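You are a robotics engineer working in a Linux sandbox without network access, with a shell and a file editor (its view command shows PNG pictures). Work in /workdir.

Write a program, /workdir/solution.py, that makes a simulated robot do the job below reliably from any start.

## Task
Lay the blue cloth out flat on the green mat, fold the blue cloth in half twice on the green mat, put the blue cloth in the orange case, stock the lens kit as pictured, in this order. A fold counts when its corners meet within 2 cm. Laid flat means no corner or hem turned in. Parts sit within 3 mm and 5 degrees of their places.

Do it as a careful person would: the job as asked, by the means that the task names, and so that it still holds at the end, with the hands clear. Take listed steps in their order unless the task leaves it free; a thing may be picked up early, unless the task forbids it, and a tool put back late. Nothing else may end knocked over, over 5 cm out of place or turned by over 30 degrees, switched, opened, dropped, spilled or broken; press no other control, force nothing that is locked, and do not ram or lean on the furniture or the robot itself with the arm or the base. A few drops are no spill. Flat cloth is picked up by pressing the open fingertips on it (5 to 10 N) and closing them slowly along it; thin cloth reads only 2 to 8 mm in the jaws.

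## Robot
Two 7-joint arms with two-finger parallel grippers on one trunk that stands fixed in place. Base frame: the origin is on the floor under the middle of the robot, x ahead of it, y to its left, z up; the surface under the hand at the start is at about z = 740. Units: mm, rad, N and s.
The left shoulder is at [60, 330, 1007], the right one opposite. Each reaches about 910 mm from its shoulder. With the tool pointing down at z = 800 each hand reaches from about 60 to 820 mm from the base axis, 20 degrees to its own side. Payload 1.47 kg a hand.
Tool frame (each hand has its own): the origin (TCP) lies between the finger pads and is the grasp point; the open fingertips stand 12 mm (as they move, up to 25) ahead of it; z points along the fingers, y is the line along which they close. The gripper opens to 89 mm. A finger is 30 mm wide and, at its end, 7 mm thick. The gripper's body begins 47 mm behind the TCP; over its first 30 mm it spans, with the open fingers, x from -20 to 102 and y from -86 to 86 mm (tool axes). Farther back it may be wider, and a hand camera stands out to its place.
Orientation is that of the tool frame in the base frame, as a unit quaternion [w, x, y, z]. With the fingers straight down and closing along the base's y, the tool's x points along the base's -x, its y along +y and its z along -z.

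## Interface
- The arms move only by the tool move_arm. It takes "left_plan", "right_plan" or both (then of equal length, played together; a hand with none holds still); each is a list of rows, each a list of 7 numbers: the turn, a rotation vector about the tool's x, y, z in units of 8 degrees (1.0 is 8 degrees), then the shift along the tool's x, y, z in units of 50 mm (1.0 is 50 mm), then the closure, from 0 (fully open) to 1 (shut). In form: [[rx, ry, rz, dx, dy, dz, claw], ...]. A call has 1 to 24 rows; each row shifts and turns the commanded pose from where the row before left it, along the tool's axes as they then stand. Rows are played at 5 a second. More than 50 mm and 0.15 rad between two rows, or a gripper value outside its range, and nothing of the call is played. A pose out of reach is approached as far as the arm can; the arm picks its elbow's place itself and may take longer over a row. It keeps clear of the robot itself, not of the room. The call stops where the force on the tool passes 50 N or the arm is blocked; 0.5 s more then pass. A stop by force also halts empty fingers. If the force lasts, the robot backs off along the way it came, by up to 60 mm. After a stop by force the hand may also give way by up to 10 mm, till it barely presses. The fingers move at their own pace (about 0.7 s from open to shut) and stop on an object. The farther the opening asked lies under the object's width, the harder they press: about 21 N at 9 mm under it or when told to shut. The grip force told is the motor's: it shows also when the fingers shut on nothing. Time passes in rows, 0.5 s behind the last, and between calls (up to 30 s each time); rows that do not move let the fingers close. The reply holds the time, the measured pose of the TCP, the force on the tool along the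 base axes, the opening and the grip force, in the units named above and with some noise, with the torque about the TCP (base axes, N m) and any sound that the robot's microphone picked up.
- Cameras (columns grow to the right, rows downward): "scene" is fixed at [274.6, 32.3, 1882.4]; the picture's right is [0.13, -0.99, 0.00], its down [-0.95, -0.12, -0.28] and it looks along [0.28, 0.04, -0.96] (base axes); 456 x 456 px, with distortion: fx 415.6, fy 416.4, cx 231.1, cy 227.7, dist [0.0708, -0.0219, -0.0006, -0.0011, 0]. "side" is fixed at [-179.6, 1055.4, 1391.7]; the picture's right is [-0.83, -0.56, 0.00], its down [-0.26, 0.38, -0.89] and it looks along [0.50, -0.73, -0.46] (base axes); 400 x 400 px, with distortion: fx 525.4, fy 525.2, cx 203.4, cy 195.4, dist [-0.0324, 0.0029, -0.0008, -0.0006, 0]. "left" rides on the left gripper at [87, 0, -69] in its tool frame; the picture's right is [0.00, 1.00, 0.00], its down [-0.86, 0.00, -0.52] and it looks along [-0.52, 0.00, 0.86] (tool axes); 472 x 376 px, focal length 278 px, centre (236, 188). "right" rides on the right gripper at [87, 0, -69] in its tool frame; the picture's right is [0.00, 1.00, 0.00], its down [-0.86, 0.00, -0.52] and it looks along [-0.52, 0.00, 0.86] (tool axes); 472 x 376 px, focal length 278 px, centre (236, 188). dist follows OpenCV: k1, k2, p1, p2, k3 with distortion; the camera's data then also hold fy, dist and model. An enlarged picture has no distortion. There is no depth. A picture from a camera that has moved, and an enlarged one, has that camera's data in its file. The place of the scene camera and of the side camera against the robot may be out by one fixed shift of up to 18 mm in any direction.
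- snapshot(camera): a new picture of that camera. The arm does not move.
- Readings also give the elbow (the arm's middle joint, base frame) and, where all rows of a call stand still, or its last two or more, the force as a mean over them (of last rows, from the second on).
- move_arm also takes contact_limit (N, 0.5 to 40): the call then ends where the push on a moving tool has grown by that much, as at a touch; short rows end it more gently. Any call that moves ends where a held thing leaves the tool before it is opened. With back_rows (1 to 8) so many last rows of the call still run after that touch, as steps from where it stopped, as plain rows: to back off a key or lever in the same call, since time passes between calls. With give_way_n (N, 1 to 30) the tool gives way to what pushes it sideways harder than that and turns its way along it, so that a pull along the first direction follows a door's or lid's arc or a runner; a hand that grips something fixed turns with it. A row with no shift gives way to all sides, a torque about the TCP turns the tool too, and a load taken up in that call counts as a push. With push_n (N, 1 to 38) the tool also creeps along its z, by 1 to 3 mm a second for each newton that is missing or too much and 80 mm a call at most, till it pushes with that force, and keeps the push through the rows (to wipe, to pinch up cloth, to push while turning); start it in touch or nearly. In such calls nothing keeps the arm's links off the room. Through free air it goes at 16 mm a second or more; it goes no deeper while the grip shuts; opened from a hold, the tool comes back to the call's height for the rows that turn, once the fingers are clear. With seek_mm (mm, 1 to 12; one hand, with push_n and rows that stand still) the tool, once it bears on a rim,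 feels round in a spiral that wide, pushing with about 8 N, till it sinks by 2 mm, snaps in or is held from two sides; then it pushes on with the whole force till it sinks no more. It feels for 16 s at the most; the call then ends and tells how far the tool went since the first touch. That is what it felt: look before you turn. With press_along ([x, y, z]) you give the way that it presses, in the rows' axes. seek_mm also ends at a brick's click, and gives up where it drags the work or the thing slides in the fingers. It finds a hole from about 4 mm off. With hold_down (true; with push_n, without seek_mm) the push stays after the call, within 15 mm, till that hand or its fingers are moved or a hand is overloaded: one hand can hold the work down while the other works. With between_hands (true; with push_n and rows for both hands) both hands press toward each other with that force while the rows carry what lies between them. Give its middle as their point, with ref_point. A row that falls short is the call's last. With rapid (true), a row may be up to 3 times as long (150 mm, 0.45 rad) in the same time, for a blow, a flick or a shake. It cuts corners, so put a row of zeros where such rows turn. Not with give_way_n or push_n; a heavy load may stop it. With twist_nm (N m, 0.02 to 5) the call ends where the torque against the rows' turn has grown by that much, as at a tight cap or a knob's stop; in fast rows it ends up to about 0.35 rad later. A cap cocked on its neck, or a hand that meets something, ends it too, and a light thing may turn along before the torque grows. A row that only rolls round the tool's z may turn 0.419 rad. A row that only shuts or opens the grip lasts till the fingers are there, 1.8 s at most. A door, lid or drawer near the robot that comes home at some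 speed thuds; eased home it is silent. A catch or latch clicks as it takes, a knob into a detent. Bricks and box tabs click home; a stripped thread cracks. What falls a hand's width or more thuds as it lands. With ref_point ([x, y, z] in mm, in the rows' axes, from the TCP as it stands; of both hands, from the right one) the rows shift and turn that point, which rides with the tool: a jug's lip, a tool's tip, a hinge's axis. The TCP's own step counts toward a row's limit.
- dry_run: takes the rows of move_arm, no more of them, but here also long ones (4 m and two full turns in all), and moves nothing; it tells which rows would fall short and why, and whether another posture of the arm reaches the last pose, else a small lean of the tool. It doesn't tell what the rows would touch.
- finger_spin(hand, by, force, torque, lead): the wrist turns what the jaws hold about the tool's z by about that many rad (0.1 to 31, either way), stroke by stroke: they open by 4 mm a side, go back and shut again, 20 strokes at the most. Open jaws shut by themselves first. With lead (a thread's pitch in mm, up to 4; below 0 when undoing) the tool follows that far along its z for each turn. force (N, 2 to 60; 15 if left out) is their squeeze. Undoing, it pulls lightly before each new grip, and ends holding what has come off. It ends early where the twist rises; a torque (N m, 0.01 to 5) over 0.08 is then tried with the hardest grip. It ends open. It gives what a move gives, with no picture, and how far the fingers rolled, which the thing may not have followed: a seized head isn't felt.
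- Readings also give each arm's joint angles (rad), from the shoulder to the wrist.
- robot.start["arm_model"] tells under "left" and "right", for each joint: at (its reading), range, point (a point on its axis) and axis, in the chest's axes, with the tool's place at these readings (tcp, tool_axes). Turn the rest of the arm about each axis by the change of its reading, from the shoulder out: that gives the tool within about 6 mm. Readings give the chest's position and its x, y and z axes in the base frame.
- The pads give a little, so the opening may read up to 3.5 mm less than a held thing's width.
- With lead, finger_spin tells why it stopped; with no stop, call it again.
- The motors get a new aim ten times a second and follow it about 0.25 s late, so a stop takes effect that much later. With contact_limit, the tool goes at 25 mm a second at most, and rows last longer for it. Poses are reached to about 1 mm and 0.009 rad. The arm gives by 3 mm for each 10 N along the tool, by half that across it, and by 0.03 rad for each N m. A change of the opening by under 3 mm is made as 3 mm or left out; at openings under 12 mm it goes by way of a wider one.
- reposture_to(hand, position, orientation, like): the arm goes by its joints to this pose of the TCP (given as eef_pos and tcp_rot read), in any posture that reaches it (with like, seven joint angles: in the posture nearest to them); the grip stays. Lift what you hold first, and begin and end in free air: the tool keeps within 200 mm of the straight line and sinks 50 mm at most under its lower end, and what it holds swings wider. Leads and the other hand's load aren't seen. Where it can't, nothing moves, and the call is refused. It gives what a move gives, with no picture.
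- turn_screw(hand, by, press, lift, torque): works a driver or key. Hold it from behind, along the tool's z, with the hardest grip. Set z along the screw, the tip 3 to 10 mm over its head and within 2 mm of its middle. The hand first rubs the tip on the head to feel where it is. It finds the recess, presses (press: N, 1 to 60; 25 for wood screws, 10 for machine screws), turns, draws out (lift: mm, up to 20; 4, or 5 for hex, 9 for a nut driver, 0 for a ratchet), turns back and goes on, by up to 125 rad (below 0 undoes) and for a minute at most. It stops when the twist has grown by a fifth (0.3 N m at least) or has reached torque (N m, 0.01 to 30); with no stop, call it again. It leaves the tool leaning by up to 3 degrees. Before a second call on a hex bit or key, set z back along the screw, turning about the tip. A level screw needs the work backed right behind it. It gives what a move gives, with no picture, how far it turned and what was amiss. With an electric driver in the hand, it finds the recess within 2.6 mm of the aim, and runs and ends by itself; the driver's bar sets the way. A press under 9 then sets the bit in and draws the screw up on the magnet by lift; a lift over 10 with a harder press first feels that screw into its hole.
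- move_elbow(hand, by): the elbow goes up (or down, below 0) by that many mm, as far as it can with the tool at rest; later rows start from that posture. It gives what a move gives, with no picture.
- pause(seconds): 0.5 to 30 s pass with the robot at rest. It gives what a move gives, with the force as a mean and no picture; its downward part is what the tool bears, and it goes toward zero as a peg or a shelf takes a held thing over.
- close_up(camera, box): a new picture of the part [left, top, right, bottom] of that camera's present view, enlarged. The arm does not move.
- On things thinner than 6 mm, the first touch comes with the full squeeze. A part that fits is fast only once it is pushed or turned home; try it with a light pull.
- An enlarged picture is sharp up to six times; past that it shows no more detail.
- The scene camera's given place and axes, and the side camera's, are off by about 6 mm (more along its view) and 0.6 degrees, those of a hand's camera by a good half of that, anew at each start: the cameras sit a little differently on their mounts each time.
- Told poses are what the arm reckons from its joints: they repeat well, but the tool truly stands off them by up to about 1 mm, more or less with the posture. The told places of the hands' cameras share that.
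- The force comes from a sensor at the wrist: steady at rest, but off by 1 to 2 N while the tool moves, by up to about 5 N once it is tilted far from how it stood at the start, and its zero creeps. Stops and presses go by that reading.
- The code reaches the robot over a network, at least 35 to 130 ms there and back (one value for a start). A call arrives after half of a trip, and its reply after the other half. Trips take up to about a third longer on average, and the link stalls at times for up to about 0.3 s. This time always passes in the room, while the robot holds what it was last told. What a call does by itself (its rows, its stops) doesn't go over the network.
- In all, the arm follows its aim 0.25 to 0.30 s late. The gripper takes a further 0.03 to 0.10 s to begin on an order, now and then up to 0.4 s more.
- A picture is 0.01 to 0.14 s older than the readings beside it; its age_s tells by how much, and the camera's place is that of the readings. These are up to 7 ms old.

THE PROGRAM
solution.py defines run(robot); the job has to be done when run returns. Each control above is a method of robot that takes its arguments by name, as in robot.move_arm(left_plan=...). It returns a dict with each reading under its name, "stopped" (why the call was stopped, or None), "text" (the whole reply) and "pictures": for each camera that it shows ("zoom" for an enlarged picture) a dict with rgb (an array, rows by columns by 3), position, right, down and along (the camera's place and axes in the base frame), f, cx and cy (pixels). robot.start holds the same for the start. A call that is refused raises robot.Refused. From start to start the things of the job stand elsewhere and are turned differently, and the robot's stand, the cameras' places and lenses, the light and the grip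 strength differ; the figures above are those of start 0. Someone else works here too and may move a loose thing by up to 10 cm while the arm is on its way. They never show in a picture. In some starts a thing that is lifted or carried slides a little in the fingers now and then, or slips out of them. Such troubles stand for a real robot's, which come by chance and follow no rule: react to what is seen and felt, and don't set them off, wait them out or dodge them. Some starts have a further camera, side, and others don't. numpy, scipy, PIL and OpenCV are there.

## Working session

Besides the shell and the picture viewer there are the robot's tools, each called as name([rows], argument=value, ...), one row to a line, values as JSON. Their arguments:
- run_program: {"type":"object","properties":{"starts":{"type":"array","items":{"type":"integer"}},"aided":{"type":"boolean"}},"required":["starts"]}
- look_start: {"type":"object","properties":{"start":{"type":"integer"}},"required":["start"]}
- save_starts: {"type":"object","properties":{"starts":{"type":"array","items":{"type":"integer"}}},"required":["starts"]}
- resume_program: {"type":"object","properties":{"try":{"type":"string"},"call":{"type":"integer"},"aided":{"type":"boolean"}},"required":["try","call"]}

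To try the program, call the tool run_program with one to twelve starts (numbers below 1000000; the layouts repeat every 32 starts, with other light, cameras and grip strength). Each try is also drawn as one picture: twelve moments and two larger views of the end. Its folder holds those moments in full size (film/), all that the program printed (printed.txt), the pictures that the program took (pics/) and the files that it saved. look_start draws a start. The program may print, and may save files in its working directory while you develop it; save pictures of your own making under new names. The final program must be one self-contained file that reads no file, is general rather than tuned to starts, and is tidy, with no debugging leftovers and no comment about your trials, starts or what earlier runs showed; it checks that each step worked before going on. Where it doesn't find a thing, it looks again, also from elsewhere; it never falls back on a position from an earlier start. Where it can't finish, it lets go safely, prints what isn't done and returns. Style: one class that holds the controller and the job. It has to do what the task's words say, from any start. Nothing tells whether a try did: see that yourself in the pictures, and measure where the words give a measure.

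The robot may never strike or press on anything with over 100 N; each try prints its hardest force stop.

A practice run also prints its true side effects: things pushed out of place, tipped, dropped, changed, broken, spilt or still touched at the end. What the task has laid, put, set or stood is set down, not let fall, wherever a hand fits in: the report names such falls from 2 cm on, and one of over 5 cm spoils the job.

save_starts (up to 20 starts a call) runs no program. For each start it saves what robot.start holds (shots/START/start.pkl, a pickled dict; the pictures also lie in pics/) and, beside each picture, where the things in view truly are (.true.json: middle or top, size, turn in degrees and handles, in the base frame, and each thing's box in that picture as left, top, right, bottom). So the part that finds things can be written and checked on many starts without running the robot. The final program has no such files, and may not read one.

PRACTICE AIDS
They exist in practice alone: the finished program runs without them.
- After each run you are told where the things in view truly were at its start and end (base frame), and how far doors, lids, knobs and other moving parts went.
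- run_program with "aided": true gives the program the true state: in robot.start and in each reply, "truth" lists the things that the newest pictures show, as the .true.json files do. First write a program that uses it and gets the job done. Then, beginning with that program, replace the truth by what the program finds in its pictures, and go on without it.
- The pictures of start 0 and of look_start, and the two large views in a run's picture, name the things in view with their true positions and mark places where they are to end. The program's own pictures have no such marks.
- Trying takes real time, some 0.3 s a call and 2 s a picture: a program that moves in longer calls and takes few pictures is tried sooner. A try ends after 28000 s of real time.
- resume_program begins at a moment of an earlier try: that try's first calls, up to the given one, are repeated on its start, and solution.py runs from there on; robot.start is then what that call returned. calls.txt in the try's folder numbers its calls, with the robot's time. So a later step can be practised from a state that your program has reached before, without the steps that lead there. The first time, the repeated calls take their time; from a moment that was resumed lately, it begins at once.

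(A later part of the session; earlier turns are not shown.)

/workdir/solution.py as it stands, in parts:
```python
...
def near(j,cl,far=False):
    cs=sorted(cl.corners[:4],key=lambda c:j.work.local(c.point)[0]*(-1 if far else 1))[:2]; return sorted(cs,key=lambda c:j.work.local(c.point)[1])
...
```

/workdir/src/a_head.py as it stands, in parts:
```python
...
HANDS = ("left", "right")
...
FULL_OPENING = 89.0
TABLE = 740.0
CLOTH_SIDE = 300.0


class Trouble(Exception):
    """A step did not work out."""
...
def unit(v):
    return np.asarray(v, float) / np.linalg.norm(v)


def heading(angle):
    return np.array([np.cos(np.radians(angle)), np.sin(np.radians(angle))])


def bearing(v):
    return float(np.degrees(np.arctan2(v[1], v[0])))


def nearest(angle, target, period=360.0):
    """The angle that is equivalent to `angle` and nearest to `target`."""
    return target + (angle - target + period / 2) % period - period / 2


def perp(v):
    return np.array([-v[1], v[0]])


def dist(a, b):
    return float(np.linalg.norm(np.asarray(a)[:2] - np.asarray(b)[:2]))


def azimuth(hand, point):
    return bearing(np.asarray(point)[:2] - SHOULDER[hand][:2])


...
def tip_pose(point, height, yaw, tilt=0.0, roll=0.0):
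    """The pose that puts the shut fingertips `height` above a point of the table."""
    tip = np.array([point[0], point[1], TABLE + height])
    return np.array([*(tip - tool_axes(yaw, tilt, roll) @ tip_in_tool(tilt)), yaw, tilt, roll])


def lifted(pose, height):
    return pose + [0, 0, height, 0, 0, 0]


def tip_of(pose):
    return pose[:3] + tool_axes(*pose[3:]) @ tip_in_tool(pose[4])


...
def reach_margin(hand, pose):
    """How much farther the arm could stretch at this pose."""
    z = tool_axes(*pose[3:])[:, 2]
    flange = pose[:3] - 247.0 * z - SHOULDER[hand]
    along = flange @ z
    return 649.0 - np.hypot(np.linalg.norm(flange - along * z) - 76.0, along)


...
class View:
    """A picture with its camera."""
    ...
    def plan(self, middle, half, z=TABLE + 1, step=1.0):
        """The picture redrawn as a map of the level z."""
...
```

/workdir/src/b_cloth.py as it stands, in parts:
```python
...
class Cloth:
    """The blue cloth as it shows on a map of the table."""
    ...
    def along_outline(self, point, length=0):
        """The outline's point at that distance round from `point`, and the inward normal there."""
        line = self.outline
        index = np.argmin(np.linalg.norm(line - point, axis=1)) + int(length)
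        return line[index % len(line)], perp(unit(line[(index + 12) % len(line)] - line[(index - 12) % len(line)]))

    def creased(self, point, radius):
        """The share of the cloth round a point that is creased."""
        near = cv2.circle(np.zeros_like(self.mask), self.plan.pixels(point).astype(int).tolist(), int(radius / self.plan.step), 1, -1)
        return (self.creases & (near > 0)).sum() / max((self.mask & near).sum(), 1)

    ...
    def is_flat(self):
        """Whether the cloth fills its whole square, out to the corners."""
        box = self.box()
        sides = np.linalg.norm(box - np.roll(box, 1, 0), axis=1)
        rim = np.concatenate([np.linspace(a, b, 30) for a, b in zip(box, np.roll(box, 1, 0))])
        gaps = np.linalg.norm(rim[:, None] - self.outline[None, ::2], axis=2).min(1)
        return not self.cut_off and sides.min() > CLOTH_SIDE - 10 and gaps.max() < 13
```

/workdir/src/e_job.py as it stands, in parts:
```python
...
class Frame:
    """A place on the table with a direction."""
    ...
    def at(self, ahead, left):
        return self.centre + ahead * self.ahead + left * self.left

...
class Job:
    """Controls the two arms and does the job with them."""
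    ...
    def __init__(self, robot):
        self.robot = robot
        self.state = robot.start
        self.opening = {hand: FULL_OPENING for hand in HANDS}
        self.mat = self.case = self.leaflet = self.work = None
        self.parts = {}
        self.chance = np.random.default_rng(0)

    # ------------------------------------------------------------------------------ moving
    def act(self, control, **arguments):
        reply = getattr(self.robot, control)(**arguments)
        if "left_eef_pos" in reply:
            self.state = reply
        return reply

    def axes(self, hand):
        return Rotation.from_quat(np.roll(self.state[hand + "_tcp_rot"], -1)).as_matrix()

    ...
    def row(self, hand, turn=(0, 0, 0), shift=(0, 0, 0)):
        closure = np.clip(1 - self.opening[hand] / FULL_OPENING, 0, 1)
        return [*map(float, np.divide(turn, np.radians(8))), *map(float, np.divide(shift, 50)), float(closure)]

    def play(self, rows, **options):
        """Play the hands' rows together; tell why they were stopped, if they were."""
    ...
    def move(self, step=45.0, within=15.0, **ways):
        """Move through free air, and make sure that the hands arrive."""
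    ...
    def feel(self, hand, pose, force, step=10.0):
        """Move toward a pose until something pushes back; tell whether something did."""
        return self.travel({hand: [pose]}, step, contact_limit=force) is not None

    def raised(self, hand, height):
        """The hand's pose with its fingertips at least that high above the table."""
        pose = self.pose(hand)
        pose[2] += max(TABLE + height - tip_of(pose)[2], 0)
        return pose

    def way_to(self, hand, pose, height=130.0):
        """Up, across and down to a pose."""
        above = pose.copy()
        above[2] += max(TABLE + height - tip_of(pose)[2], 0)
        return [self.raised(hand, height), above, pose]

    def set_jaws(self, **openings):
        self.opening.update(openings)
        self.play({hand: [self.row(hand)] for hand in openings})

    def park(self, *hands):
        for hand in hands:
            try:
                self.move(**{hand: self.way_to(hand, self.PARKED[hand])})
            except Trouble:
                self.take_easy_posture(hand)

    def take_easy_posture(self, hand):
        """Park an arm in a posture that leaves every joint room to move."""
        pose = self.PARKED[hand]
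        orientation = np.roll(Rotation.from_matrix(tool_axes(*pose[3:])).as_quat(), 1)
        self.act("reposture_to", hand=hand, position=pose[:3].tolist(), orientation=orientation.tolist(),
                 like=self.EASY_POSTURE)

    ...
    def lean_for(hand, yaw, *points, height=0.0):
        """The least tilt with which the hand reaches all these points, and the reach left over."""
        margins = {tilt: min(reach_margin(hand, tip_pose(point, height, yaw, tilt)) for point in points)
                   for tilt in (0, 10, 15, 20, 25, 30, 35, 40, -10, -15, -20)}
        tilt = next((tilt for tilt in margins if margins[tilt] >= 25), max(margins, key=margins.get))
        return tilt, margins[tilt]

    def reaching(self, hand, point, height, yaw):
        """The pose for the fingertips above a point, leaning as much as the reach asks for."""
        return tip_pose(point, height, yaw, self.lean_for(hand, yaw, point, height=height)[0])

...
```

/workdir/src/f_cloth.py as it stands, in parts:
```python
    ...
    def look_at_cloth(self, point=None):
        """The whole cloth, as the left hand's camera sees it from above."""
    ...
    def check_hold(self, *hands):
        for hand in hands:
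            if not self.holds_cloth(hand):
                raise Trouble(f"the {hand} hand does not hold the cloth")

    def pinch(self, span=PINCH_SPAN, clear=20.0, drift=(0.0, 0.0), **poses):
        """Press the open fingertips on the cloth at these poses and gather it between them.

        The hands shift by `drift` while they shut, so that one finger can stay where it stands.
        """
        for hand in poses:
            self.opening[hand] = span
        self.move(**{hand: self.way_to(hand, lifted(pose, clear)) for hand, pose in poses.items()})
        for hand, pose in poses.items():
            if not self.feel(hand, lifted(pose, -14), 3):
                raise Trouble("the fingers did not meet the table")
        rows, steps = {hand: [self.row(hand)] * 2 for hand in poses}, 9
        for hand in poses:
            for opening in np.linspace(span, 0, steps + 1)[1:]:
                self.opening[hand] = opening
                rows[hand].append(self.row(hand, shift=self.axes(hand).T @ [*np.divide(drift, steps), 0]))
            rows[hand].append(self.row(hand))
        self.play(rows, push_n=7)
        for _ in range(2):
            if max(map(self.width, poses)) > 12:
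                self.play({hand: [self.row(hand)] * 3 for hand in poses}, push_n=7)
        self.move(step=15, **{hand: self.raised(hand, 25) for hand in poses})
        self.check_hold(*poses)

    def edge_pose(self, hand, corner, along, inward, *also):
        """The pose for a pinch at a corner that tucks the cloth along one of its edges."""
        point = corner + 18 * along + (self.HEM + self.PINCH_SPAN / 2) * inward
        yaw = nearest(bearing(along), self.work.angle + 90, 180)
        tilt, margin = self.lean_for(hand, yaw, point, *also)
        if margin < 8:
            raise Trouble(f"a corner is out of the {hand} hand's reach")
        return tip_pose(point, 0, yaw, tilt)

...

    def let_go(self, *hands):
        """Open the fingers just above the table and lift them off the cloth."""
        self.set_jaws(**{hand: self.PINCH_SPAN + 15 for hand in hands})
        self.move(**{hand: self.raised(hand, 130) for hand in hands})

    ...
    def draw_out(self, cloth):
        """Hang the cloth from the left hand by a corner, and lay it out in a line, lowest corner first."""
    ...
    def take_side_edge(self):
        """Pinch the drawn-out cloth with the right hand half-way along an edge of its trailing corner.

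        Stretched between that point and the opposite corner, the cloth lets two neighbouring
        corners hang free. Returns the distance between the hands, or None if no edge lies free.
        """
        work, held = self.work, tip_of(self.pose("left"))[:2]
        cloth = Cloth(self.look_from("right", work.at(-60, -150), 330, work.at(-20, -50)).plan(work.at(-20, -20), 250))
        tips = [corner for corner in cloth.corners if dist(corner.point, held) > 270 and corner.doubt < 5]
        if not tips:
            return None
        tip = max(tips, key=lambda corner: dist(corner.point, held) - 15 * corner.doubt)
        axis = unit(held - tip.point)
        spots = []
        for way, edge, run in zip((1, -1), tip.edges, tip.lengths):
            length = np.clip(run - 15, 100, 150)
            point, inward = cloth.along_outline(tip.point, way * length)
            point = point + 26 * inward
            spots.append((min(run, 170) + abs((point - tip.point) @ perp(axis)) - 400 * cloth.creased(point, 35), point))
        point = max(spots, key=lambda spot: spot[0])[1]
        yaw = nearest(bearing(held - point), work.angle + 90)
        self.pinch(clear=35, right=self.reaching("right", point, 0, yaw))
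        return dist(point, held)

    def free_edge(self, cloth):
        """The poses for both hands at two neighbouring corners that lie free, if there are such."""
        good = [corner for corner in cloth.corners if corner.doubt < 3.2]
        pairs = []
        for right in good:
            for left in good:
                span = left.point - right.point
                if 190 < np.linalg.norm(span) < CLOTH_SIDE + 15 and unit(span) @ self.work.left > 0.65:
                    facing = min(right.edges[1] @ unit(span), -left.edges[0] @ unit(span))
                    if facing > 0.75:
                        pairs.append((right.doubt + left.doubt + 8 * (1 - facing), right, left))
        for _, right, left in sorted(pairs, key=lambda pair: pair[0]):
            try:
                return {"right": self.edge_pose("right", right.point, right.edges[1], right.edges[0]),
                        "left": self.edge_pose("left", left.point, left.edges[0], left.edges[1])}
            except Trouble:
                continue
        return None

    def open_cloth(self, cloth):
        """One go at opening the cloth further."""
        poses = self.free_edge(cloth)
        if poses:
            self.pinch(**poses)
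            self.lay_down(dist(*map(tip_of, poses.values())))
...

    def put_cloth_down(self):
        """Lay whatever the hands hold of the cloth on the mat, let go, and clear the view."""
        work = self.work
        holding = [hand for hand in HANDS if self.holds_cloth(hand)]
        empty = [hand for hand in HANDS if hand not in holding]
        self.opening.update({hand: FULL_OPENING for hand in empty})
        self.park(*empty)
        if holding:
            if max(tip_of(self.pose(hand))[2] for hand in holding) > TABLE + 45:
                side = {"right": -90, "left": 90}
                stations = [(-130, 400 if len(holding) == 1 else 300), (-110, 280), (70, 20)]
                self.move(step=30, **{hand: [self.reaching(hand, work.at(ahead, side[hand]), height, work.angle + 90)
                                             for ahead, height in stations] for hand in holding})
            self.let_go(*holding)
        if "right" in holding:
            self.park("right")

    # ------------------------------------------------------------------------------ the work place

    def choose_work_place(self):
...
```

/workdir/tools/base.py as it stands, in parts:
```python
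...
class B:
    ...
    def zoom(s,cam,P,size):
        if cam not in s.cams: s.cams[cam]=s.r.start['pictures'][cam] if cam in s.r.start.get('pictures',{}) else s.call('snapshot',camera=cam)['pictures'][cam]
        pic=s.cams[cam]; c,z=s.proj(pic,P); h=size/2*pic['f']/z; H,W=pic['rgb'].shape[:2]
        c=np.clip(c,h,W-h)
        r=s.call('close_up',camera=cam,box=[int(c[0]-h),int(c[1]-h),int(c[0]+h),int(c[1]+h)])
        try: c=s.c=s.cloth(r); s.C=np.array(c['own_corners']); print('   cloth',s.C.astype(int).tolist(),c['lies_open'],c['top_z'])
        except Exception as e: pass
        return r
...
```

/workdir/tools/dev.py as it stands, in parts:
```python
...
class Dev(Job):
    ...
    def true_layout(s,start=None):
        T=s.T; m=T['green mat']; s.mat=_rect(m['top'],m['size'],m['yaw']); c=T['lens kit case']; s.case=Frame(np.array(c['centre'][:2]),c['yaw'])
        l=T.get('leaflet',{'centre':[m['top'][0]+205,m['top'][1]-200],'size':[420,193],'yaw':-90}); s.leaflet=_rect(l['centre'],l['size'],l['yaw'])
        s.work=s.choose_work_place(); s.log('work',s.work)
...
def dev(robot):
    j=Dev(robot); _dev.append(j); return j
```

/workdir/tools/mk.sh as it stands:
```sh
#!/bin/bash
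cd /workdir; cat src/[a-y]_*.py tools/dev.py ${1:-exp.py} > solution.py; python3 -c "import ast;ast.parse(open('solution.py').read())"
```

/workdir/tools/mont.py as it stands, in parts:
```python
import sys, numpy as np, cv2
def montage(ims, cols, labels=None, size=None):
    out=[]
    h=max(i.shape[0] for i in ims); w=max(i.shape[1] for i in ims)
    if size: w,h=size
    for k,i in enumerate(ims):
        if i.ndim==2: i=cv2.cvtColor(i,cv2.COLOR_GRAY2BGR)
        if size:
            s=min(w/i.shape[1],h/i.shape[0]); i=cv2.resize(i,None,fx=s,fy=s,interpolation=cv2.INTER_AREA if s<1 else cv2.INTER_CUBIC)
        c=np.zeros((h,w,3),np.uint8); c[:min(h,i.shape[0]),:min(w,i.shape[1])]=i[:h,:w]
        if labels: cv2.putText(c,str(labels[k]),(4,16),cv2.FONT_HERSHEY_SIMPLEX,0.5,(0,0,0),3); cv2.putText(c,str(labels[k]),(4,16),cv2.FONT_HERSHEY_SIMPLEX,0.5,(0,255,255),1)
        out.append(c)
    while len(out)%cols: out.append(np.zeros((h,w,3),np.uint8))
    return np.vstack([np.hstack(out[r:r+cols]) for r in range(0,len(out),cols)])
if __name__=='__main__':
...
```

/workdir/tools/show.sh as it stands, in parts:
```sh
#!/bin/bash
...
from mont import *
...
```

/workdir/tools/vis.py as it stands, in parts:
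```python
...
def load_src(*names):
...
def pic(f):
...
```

resume_program(try="013_start5", call=51, aided=true)

```text
start 5: the program ran to its end; ended at 224 s after 26 calls; force stops 0; side effects: none; picture: runs/017_start5/film.png
truly, at the start (base frame, mm): blue cloth middle [560.0, 102.0, 763.0], its own corners [[509.0, 191.0, 744.0], [515.0, 95.0, 740.0], [576.0, -18.0, 741.0], [629.0, 146.0, 740.0]], 26% lying open; green mat top [625.0, 5.0, 740.0], turned 90.0 degrees; orange case top [594.0, -306.0, 744.0], turned 81.0 degrees; lens kit case middle [588.0, -344.0, 754.0], turned -99.0 degrees; lens fluid bottle middle [379.0, -378.0, 778.0], turned -163.0 degrees; swab tube middle [401.0, -202.0, 781.0], turned -69.0 degrees; tissue pot middle [550.0, -80.0, 763.0], turned 4.0 degrees; pen torch middle [362.0, -118.0, 772.0], turned -86.0 degrees; pocket microscope middle [414.0, -442.0, 764.0], turned 95.0 degrees
truly, at the end (base frame, mm): blue cloth middle [548.0, 164.0, 741.0], its own corners [[400.0, 23.0, 741.0], [403.0, 306.0, 741.0], [697.0, 314.0, 744.0], [696.0, 17.0, 744.0]], 98% lying open; green mat top [625.0, 5.0, 740.0], turned 90.0 degrees; orange case top [594.0, -306.0, 744.0], turned 81.0 degrees; lens kit case middle [588.0, -344.0, 754.0], turned -99.0 degrees; lens fluid bottle middle [379.0, -378.0, 778.0], turned -163.0 degrees; swab tube middle [401.0, -202.0, 781.0], turned -69.0 degrees; tissue pot middle [550.0, -80.0, 763.0], turned 4.0 degrees; pen torch middle [362.0, -118.0, 772.0], turned -86.0 degrees; pocket microscope middle [414.0, -442.0, 764.0], turned 95.0 degrees
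{'name': 'blue cloth', 'centre': [518.0, 155.0, 741.0], 'corners': [[378.0, 299.0, 747.0], [380.0, 5.0, 741.0], [641.0, 15.0, 742.0], [641.0, 305.0, 741.0]], 'top_z': 747.0, 'own_corners': [[380.0, 5.0, 741.0], [378.0, 299.0, 747.0], [611.0, 305.0, 741.0], [612.0, 14.0, 742.0]], 'lies_open': 0.88}
{'name': 'blue cloth', 'centre': [483.0, 162.0, 744.0], 'corners': [[370.0, 305.0, 751.0], [358.0, 22.0, 741.0], [627.0, 18.0, 745.0], [628.0, 310.0, 745.0]], 'top_z': 768.0, 'own_corners': [[358.0, 22.0, 741.0], [378.0, 302.0, 741.0], [628.0, 310.0, 745.0], [627.0, 18.0, 745.0]], 'lies_open': 0.88} False
{'name': 'blue cloth', 'centre': [548.0, 164.0, 741.0], 'corners': [[403.0, 306.0, 741.0], [400.0, 23.0, 741.0], [696.0, 17.0, 744.0], [697.0, 314.0, 744.0]], 'top_z': 750.0, 'own_corners': [[400.0, 23.0, 741.0], [403.0, 306.0, 741.0], [697.0, 314.0, 744.0], [696.0, 17.0, 744.0]], 'lies_open': 0.98} True
```

```bash
cd /workdir && tools/show.sh 5 340 0 'left|right|side|zoom' && D=$(ls -d runs/* | tail -1) && tail -14 $D/log.txt | cut -c1-150
```

```text
13 t195 move L[355, 288, 130, 90, 0, 0] F[0, 1, 0] w88.7 R[355, 28, 130, 90, 0, 0] F[0, 0, 0] w88.7 
14 t198 move<park R[382, -329, 296, 20, 0, 0] F[0, 0, 0] w88.7 
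15 t202 move<look_down<look_at_cloth L[426, 160, 459, 0, 19, 0] F[0, 1, -1] w88.7 
16 close_up [[358, 22, 741], [378, 302, 741], [628, 310, 745], [627, 18, 745]] 0.88 768.0
17 t207 move L[600, 286, 25, 90, 0, 0] F[0, 0, 0] w0.0 R[596, 42, 25, 90, 25, 0] F[0, 0, 0] w0.0 
18 t209 feel R[598, 42, 1, 90, 25, 0] F[0, 0, 0] w0.0 stopped in row 4 (right hand): the force on the tool changed by as much as was asked; the comman
19 t211 feel L[599, 285, 1, 90, 0, 0] F[0, 0, 0] w0.0 stopped in row 4 (left hand): the force on the tool changed by as much as was asked; the command
20 t214  L[669, 289, 0, 90, 0, 0] F[-2, 0, 4] w0.0 R[666, 41, 1, 90, 25, 0] F[-2, 0, 4] w0.0 
21 snapshot [[400, 23, 741], [403, 306, 741], [697, 314, 741], [696, 17, 744]] 0.99 750.0
22 snapshot [[400, 23, 741], [403, 306, 741], [697, 314, 741], [696, 17, 744]] 0.99 750.0
23 t216 move L[669, 290, 129, 90, 0, 0] F[0, 0, 0] w0.0 R[667, 40, 126, 90, 25, 0] F[0, 0, 0] w0.0 
24 t220 move<park R[380, -331, 296, 20, 0, 0] F[0, 0, 0] w0.0 
25 t224 move<look_down<look_at_cloth L[426, 159, 459, 0, 19, 0] F[0, 1, 0] w88.7 
26 close_up [[400, 23, 741], [403, 306, 741], [697, 314, 744], [696, 17, 744]] 0.98 750.0
```

View /workdir/view/a.png

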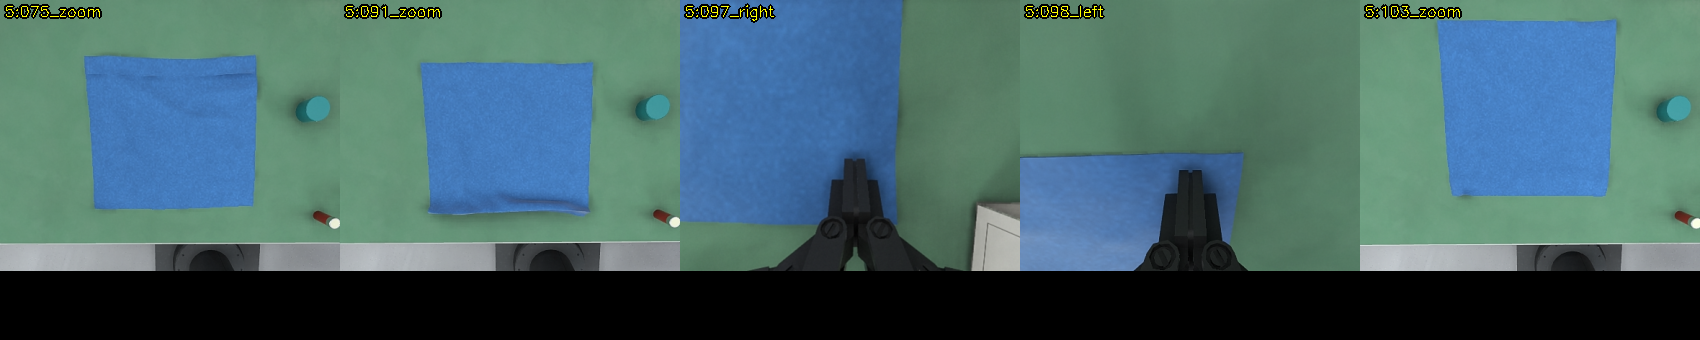

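```bash
cd /workdir && python3 -c "
import cv2,numpy as np
a=cv2.imread('runs/017_start5/pics/103_zoom.png'); b=cv2.imread('runs/017_start5/pics/091_zoom.png')
f=lambda i:cv2.resize(np.clip(i*1.2,0,255).astype(np.uint8),None,fx=3,fy=3,interpolation=cv2.INTER_CUBIC)
cv2.imwrite('view/a.png',np.vstack([f(a[215:300,100:380]),f(b[235:320,100:380])]))"
```

```text
(no output)
```

View /workdir/view/a.png

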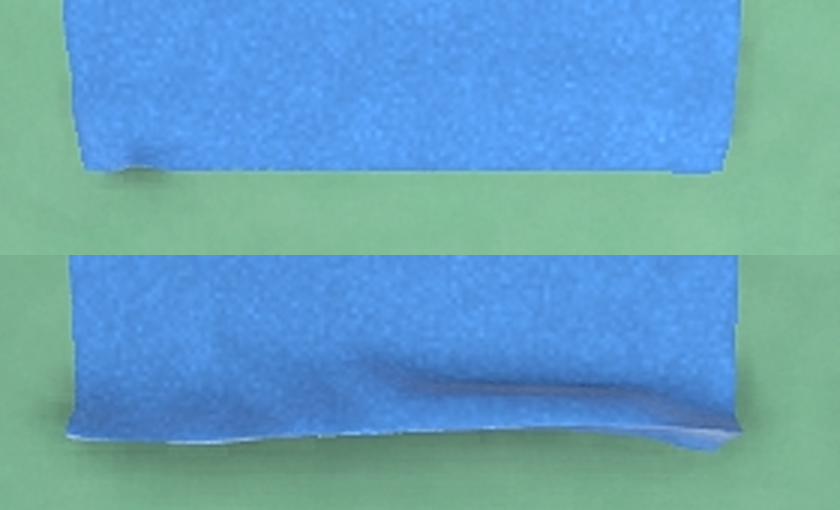

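```bash
cd /workdir && python3 - <<'E'
s=open('src/e_job.py').read()
s=s.replace('''        pose = self.pose(hand)
        pose[2] += max(TABLE + height - tip_of(pose)[2], 0)
        return pose

    def way_to(self, hand, pose, height=130.0):
        """Up, across and down to a pose."""
        above = pose.copy()
        above[2] += max(TABLE + height - tip_of(pose)[2], 0)
        return [self.raised(hand, height), above, pose]
''','''        return self.above(hand, self.pose(hand), height)

    @staticmethod
    def above(hand, pose, height):
        """A pose raised to at least that height, and leant outward if the reach asks for it."""
        pose = lifted(pose, max(TABLE + height - tip_of(pose)[2], 0))
        tip, outward = tip_of(pose), heading(azimuth(hand, pose) - pose[3])
        for _ in range(12):
            if reach_margin(hand, pose) > 6:
                break
            pose = tip_pose(tip, tip[2] - TABLE, pose[3], *(pose[4:] + 2 * outward))
        return pose

    def way_to(self, hand, pose, height=130.0):
        """Up, across and down to a pose."""
        return [self.raised(hand, height), self.above(hand, pose, height), pose]
''')
s=s.replace("        self.parts = {}\n","        self.parts = {}\n        self.free_side = NEAR\n")
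open('src/e_job.py','w').write(s)
s=open('src/a_head.py').read()
s=s.replace("CLOTH_SIDE = 300.0\n","CLOTH_SIDE = 300.0\nNEAR, FAR = -1, 1\n")
open('src/a_head.py','w').write(s)

s=open('src/b_cloth.py').read()
s=s.replace('''    def creased(self''','''    def hem_length(self, point, way):
        """How far the outline runs on from a point without a marked bend."""
        index = np.argmin(np.linalg.norm(self.outline - point, axis=1))
        points = self.outline[(index + way * np.arange(330)) % len(self.outline)]
        for length in range(40, 310, 5):
            chord = unit(points[length] - points[5])
            if (np.abs((points[5:length] - points[5]) @ perp(chord)).max() > 10
                    or unit(points[length + 12] - points[length - 4]) @ chord < 0.88):
                break
        return length

    def creased(self''')
open('src/b_cloth.py','w').write(s)

s=open('src/f_cloth.py').read()
a=s.index('    def edge_pose('); b=s.index('    def let_go(')
s=s[:a]+'''    def edge_pose(self, hand, point, along, inward):
        """The pose for a pinch that makes a tuck along the hem, just beyond a point of it."""
        point = point + 18 * along + (self.HEM + self.PINCH_SPAN / 2) * inward
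        yaw = nearest(bearing(along), self.work.angle + 90, 180)
        tilt, margin = self.lean_for(hand, yaw, point)
        if margin < 8:
            raise Trouble(f"the hem is out of the {hand} hand's reach")
        return tip_pose(point, 0, yaw, tilt)

    def carry(self, sides, stations, step):
        """Take the hands abreast through stations (ahead, height, roll) of the work place."""
        work, yaw, ways = self.work, self.work.angle + 90, {}
        for hand, side in sides.items():
            tilt = self.pose(hand)[4]
            while tilt < 40 and min(reach_margin(hand, tip_pose(work.at(ahead, side), height, yaw, tilt, roll))
                                    for ahead, height, roll in stations) < 20:
                tilt += 2
            ways[hand] = [tip_pose(work.at(ahead, side), height, yaw, tilt, roll) for ahead, height, roll in stations]
        self.move(step=step, **ways)
        self.check_hold(*sides)

    def hang(self, span, right, stations):
        """Lift the cloth by both hands and draw it taut between them; tell where they then are."""
        self.carry({"right": right, "left": right + span - 30}, stations, 30)
        pose = self.pose("left")
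        pose[:2] += (30 + max(CLOTH_SIDE - span, 35)) * self.work.left
        self.feel("left", pose, 2.5)
        self.check_hold(*HANDS)
        return {"right": right, "left": self.work.local(tip_of(self.pose("left")))[1] - 5}

    def lay_away(self, span, right=-132.0):
        """Hang the cloth and lay it down away from the robot, so that its free edge lies near."""
        sides = self.hang(span, right, [(-90, 300, 0), (-245, 300, 0)])
        self.carry(sides, [(-245, 280, 0), (-100, 210, 0), (125, 10, 0)], 25)
        self.put_cloth_down()
        self.free_side = NEAR

    def lay_toward(self, span):
        """Hang the cloth and lay it down toward the robot, so that its free edge lies far."""
        sides = self.hang(span, -132.0, [(-40, 280, -15), (130, 280, -35)])
        self.carry(sides, [(130, 255, -35), (40, 215, -35), (-110, 70, -20), (-165, 35, 0)], 20)
        self.opening.update({hand: FULL_OPENING for hand in HANDS})
        self.move(step=10, **{hand: self.pose(hand) - [*(30 * self.work.ahead), 0, 0, 0, 0] for hand in HANDS})
        self.put_cloth_down()
        self.free_side = FAR

    def drag(self, cloth, side, length):
        """Slide the spread cloth by the fingertips at two corners; this pulls out ridges behind them."""
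        work, yaw = self.work, self.work.angle + 90
        local = work.local(cloth.outline)
        poses, shifts = {}, {}
        for hand, left in (("right", -1), ("left", 1)):
            corner = cloth.outline[np.argmax(local @ [side, left])]
            point = corner - 27 * (side * work.ahead + left * work.left)
            shifts[hand] = side * length * work.ahead + 3 * left * work.left
            poses[hand] = tip_pose(point, 0, yaw, self.lean_for(hand, yaw, point, point + shifts[hand])[0])
            self.opening[hand] = 0
        self.touch_down(20, poses)
        steps = int(length / 9) + 1
        self.play({hand: [self.row(hand)] * 2 + [self.row(hand, shift=self.axes(hand).T @ [*shifts[hand] / steps, 0])] * steps
                   for hand in HANDS}, push_n=3)
        self.move(**{hand: self.raised(hand, 130) for hand in HANDS})
        self.park("right")

'''+s[b:]
a=s.index('    def pinch('); b=s.index('    def edge_pose(')
s=s[:a]+'''    def touch_down(self, clear, poses):
        """Bring the fingertips down at these poses till they touch, from that height on gently."""
        self.move(**{hand: self.way_to(hand, lifted(pose, clear)) for hand, pose in poses.items()})
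        for hand, pose in poses.items():
            if not self.feel(hand, lifted(pose, -14), 2.5):
                raise Trouble("the fingers did not meet the table")

    def pinch(self, span=PINCH_SPAN, clear=20.0, **poses):
        """Press the open fingertips on the cloth at these poses and gather it between them."""
        self.opening.update({hand: span for hand in poses})
        self.touch_down(clear, poses)
        rows = {hand: [] for hand in poses}
        for opening in [span, *np.linspace(span, 0, 10), 0]:
            for hand in poses:
                self.opening[hand] = opening
                rows[hand].append(self.row(hand))
        self.play(rows, push_n=7)
        for _ in range(2):
            if max(map(self.width, poses)) > 14:
                self.play({hand: [self.row(hand)] * 3 for hand in poses}, push_n=7)
        self.move(step=15, **{hand: self.raised(hand, 25) for hand in poses})
        self.check_hold(*poses)

'''+s[b:]
a=s.index('        tips = [corner'); b=s.index('    def put_cloth_down(')
s=s[:a]+'''        tips = [corner for corner in cloth.corners if dist(corner.point, held) > 270 and corner.doubt < 5]
        if tips:
            tip = max(tips, key=lambda corner: dist(corner.point, held) - 15 * corner.doubt)
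            across, spots = perp(unit(held - tip.point)), []
            for way in (1, -1):
                run = cloth.hem_length(tip.point, way)
                point, inward = cloth.along_outline(tip.point, way * np.clip(run - 15, 100, 150))
                point = point + 26 * inward
                spots.append((min(run, 170) + abs((point - tip.point) @ across) - 400 * cloth.creased(point, 35), point))
            point = max(spots, key=lambda spot: spot[0])[1]
        else:
            point, inward = cloth.along_outline(max(cloth.outline, key=lambda point: dist(point, held)))
            point = point + 28 * inward
        if dist(point, held) < 170 or unit(held - point) @ work.left < 0.7:
            return None
        yaw = nearest(bearing(held - point), work.angle + 90)
        self.pinch(clear=40, right=tip_pose(point, 0, yaw, max(self.lean_for("right", yaw, point)[0], 15)))
        return dist(point, held)

    def free_hem(self, cloth):
        """The poses for both hands on the best free stretch of hem, and whether it is a whole edge."""
        good = [corner for corner in cloth.corners if corner.doubt < 3.2]
        side, options = self.free_side, []
        for corner in good:
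            for way, along, inward in ((1, *corner.edges), (-1, *corner.edges[::-1])):
                first, run = (corner.point, along, inward), cloth.hem_length(corner.point, way)
                if run > 190 and corner.doubt < 2.4:
                    point, normal = cloth.along_outline(corner.point, way * min(run - 5, 270))
                    options.append((2 * corner.doubt + 4 + (300 - run) / 40, False, way, first, (point, way * perp(normal), normal)))
                for other in good:
                    back, across = other.edges[::-way]
                    span = dist(corner.point, other.point)
                    if 190 < span < CLOTH_SIDE + 15:
                        facing = min(along @ (other.point - corner.point), back @ (corner.point - other.point)) / span
                        whole = run > 270 and span > 275 and max(corner.doubt, other.doubt) < 2.4
                        if facing > 0.75:
                            options.append((corner.doubt + other.doubt + 8 * (1 - facing), whole, way, first, (other.point, back, across)))
        for _, whole, way, *ends in sorted(options, key=lambda option: option[0]):
            right, left = ends[::way * side]
            if unit(left[0] - right[0]) @ self.work.left < 0.45:
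                continue
            try:
                poses = {"right": self.edge_pose("right", *right), "left": self.edge_pose("left", *left)}
            except Trouble:
                continue
            if dist(right[0], left[0]) < 250 and poses["right"][4] < 20:
                poses["right"] = tip_pose(tip_of(poses["right"]), 0, poses["right"][3], 20)
            return poses, whole
        return None, False

    def open_cloth(self, cloth):
        """One go at opening the cloth further."""
        poses, whole = self.free_hem(cloth)
        if not poses:
            self.draw_out(cloth)
            span = self.take_side_edge()
            if span:
                self.lay_away(span, right=-90)
            return
        self.pinch(**poses)
        span = dist(*map(tip_of, poses.values()))
        if whole and self.free_side == NEAR:
            self.lay_toward(span)
        else:
            self.lay_away(span)
        if whole:
            cloth = self.look_at_cloth()
            if cloth.area > 0.75 * CLOTH_SIDE ** 2:
                edge = np.max(self.work.local(cloth.outline)[:, 0] * self.free_side)
                self.drag(cloth, self.free_side, np.clip(CLOTH_SIDE / 2 - edge, 65, 120))

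    def lay_flat(self, cloth):
        for _ in range(12):
            try:
                self.open_cloth(cloth)
            except Trouble as trouble:
                print("Laying the cloth flat:", trouble)
            self.put_cloth_down()
            cloth = self.look_at_cloth()
            if cloth.is_flat():
                return cloth
        raise Trouble("the cloth does not lie flat")

'''+s[b:]
s=s.replace('''        self.opening.update({hand: FULL_OPENING for hand in empty})
        self.park(*empty)
        if holding:
            if max(tip_of(self.pose(hand))[2] for hand in holding) > TABLE + 45:''','''        if holding:
            if max(tip_of(self.pose(hand))[2] for hand in holding) > TABLE + 45:
                self.park(*empty)''')
s=s.replace('''        if "right" in holding:
            self.park("right")
''','''        self.opening.update({hand: FULL_OPENING for hand in HANDS})
        if dist(self.pose("right"), self.PARKED["right"]) > 20:
            self.move(**{hand: self.raised(hand, 130) for hand in HANDS})
            self.park("right")
''')
s=s.replace('''    # ------------------------------------------------------------------------------ the work place
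''','''    # ------------------------------------------------------------------------------ folding

    def fold_across(self, cloth):
        """Lift the flat cloth by its middle line and lay the two halves down together."""
        work = self.work
        corners = cloth.outline[np.argmax(work.local(cloth.outline) @ [[-1, 1, 1, -1], [-1, -1, 1, 1]], 0)]
        right, left = corners[:2].mean(0), corners[2:].mean(0)
        along = unit(left - right)
        yaw = nearest(bearing(along), work.angle + 90)
        poses = {"right": self.reaching("right", right + 22 * along, 0, yaw), "left": self.reaching("left", left - 22 * along, 0, yaw)}
        self.pinch(**poses)
        span = dist(*map(tip_of, poses.values()))
        sides = {"right": -span / 2, "left": span / 2}
        ahead = work.local((right + left) / 2)[0]
        self.carry(sides, [(ahead, 150, 0), (80, 150, -20)], 20)
        self.carry(sides, [(80, 130, -25), (30, 105, -30), (-60, 18, -35)], 15)
        self.slip_off(*HANDS)

    def slip_off(self, *hands):
        """Open the leaning fingers a little and draw them off the fold that they hold."""
        self.set_jaws(**{hand: 24 for hand in hands})
        self.move(step=15, **{hand: self.pose(hand) - [*(45 * self.axes(hand)[:, 2]), 0, 0, 0] for hand in hands})
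        self.put_cloth_down()

    def fold_again(self, cloth):
        """Lift the once folded cloth by its middle and lay the two halves down together."""
        box = cloth.box()
        middle, along = box.mean(0), unit(max(box[1] - box[0], box[2] - box[1], key=np.linalg.norm))
        yaw = nearest(bearing(along) + 90, self.work.angle, 180)
        frame = Frame(middle, yaw)
        tilt = self.lean_for("right", yaw, middle)[0]
        self.pinch(right=tip_pose(middle, 0, yaw, tilt))
        stations = [(0, 150, 0), (40, 150, 20), (40, 130, 25), (-10, 105, 30), (-100, 20, 35)]
        self.move(step=15, right=[tip_pose(frame.at(0, side), height, yaw, tilt, roll) for side, height, roll in stations])
        self.check_hold("right")
        self.slip_off("right")

    # ------------------------------------------------------------------------------ the work place
''')
open('src/f_cloth.py','w').write(s)
E
cat > exp.py <<'E'
def gaps(j):
    C=np.array(j.T['blue cloth']['own_corners']); return sorted(int(np.linalg.norm(C[a]-C[b])) for a in range(4) for b in range(a))
def sides(cl): b=cl.box(); return np.round([dist(b[0],b[1]),dist(b[1],b[2])]).tolist()
def run(robot):
    j=dev(robot); [j.take_easy_posture(h) for h in HANDS]
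    j.act('snapshot',camera='scene'); j.true_layout()
    cloth=j.look_at_cloth(np.array(j.T['blue cloth']['centre'][:2])); out=[]
    try:
      for i in range(5):
        try: j.open_cloth(cloth)
        except Trouble as t: out.append((j.n,str(t)[:60]))
        j.put_cloth_down()
        cloth=j.look_at_cloth(); out.append((j.n,j.T['blue cloth']['lies_open']))
        if cloth.is_flat():
            j.fold_across(cloth); cloth=j.look_at_cloth(); out.append(('F1',j.n,gaps(j)[:2],sides(cloth)))
            j.fold_again(cloth); cloth=j.look_at_cloth(); out.append(('F2',j.n,gaps(j),sides(cloth)))
            break
    except Exception as e: out.append(repr(e))
    print(out,'%.0f'%(_time.time()-j.t0))
E
tools/mk.sh; cat > tools/t_c.py <<'E'
import sys; sys.path.insert(0,'/workdir/tools')
from vis import *
S=load_src(); np.set_printoptions(precision=0,suppress=True)
class R: start={}
for s,c in ((0,[540,185]),(5,[490,160]),(24,[490,160]),(27,[490,175])):
    for p in sorted(glob.glob(f'runs/013_start{s}/pics/*zoom.png'))[1:4]:
        cl=S.Cloth(S.View(pic(p)).plan(np.array(c),330)); j=S.Job(R); j.work=S.Frame(np.array(c,float),0)
        P,w=j.free_hem(cl); print(p[9:],w,P and {h:np.r_[S.tip_of(q)[:2],q[3:5]] for h,q in P.items()})
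E
python3 tools/t_c.py
```

```text
start0/pics/036_zoom.png True {'right': array([598.,  96., 106.,   0.]), 'left': array([536., 341., 102.,   0.])}
start0/pics/054_zoom.png True {'right': array([461.,  67.,  87.,   0.]), 'left': array([473., 320.,  87.,   0.])}
start0/pics/071_zoom.png True {'right': array([450.,  62.,  89.,   0.]), 'left': array([456., 323.,  89.,   0.])}
start5/pics/036_zoom.png False {'right': array([624.,  -1., 125.,   0.]), 'left': array([458., 163., 144.,   0.])}
start5/pics/054_zoom.png False {'right': array([497.,  51., 116.,   0.]), 'left': array([402., 275., 103.,   0.])}
start5/pics/072_zoom.png True {'right': array([407.,  19.,  91.,   0.]), 'left': array([401., 283.,  91.,   0.])}
start24/pics/036_zoom.png False {'right': array([485., 143.,  56.,  20.]), 'left': array([579., 273.,  37.,   0.])}
start24/pics/066_zoom.png False {'right': array([519., 102., 134.,  20.]), 'left': array([463., 248., 111.,   0.])}
start24/pics/093_zoom.png False {'right': array([529., 160.,  58.,  20.]), 'left': array([635., 318.,  55.,   0.])}
start27/pics/035_zoom.png False {'right': array([430., 147.,  73.,  20.]), 'left': array([483., 336.,  58.,   0.])}
start27/pics/065_zoom.png False None
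start27/pics/083_zoom.png False None
```

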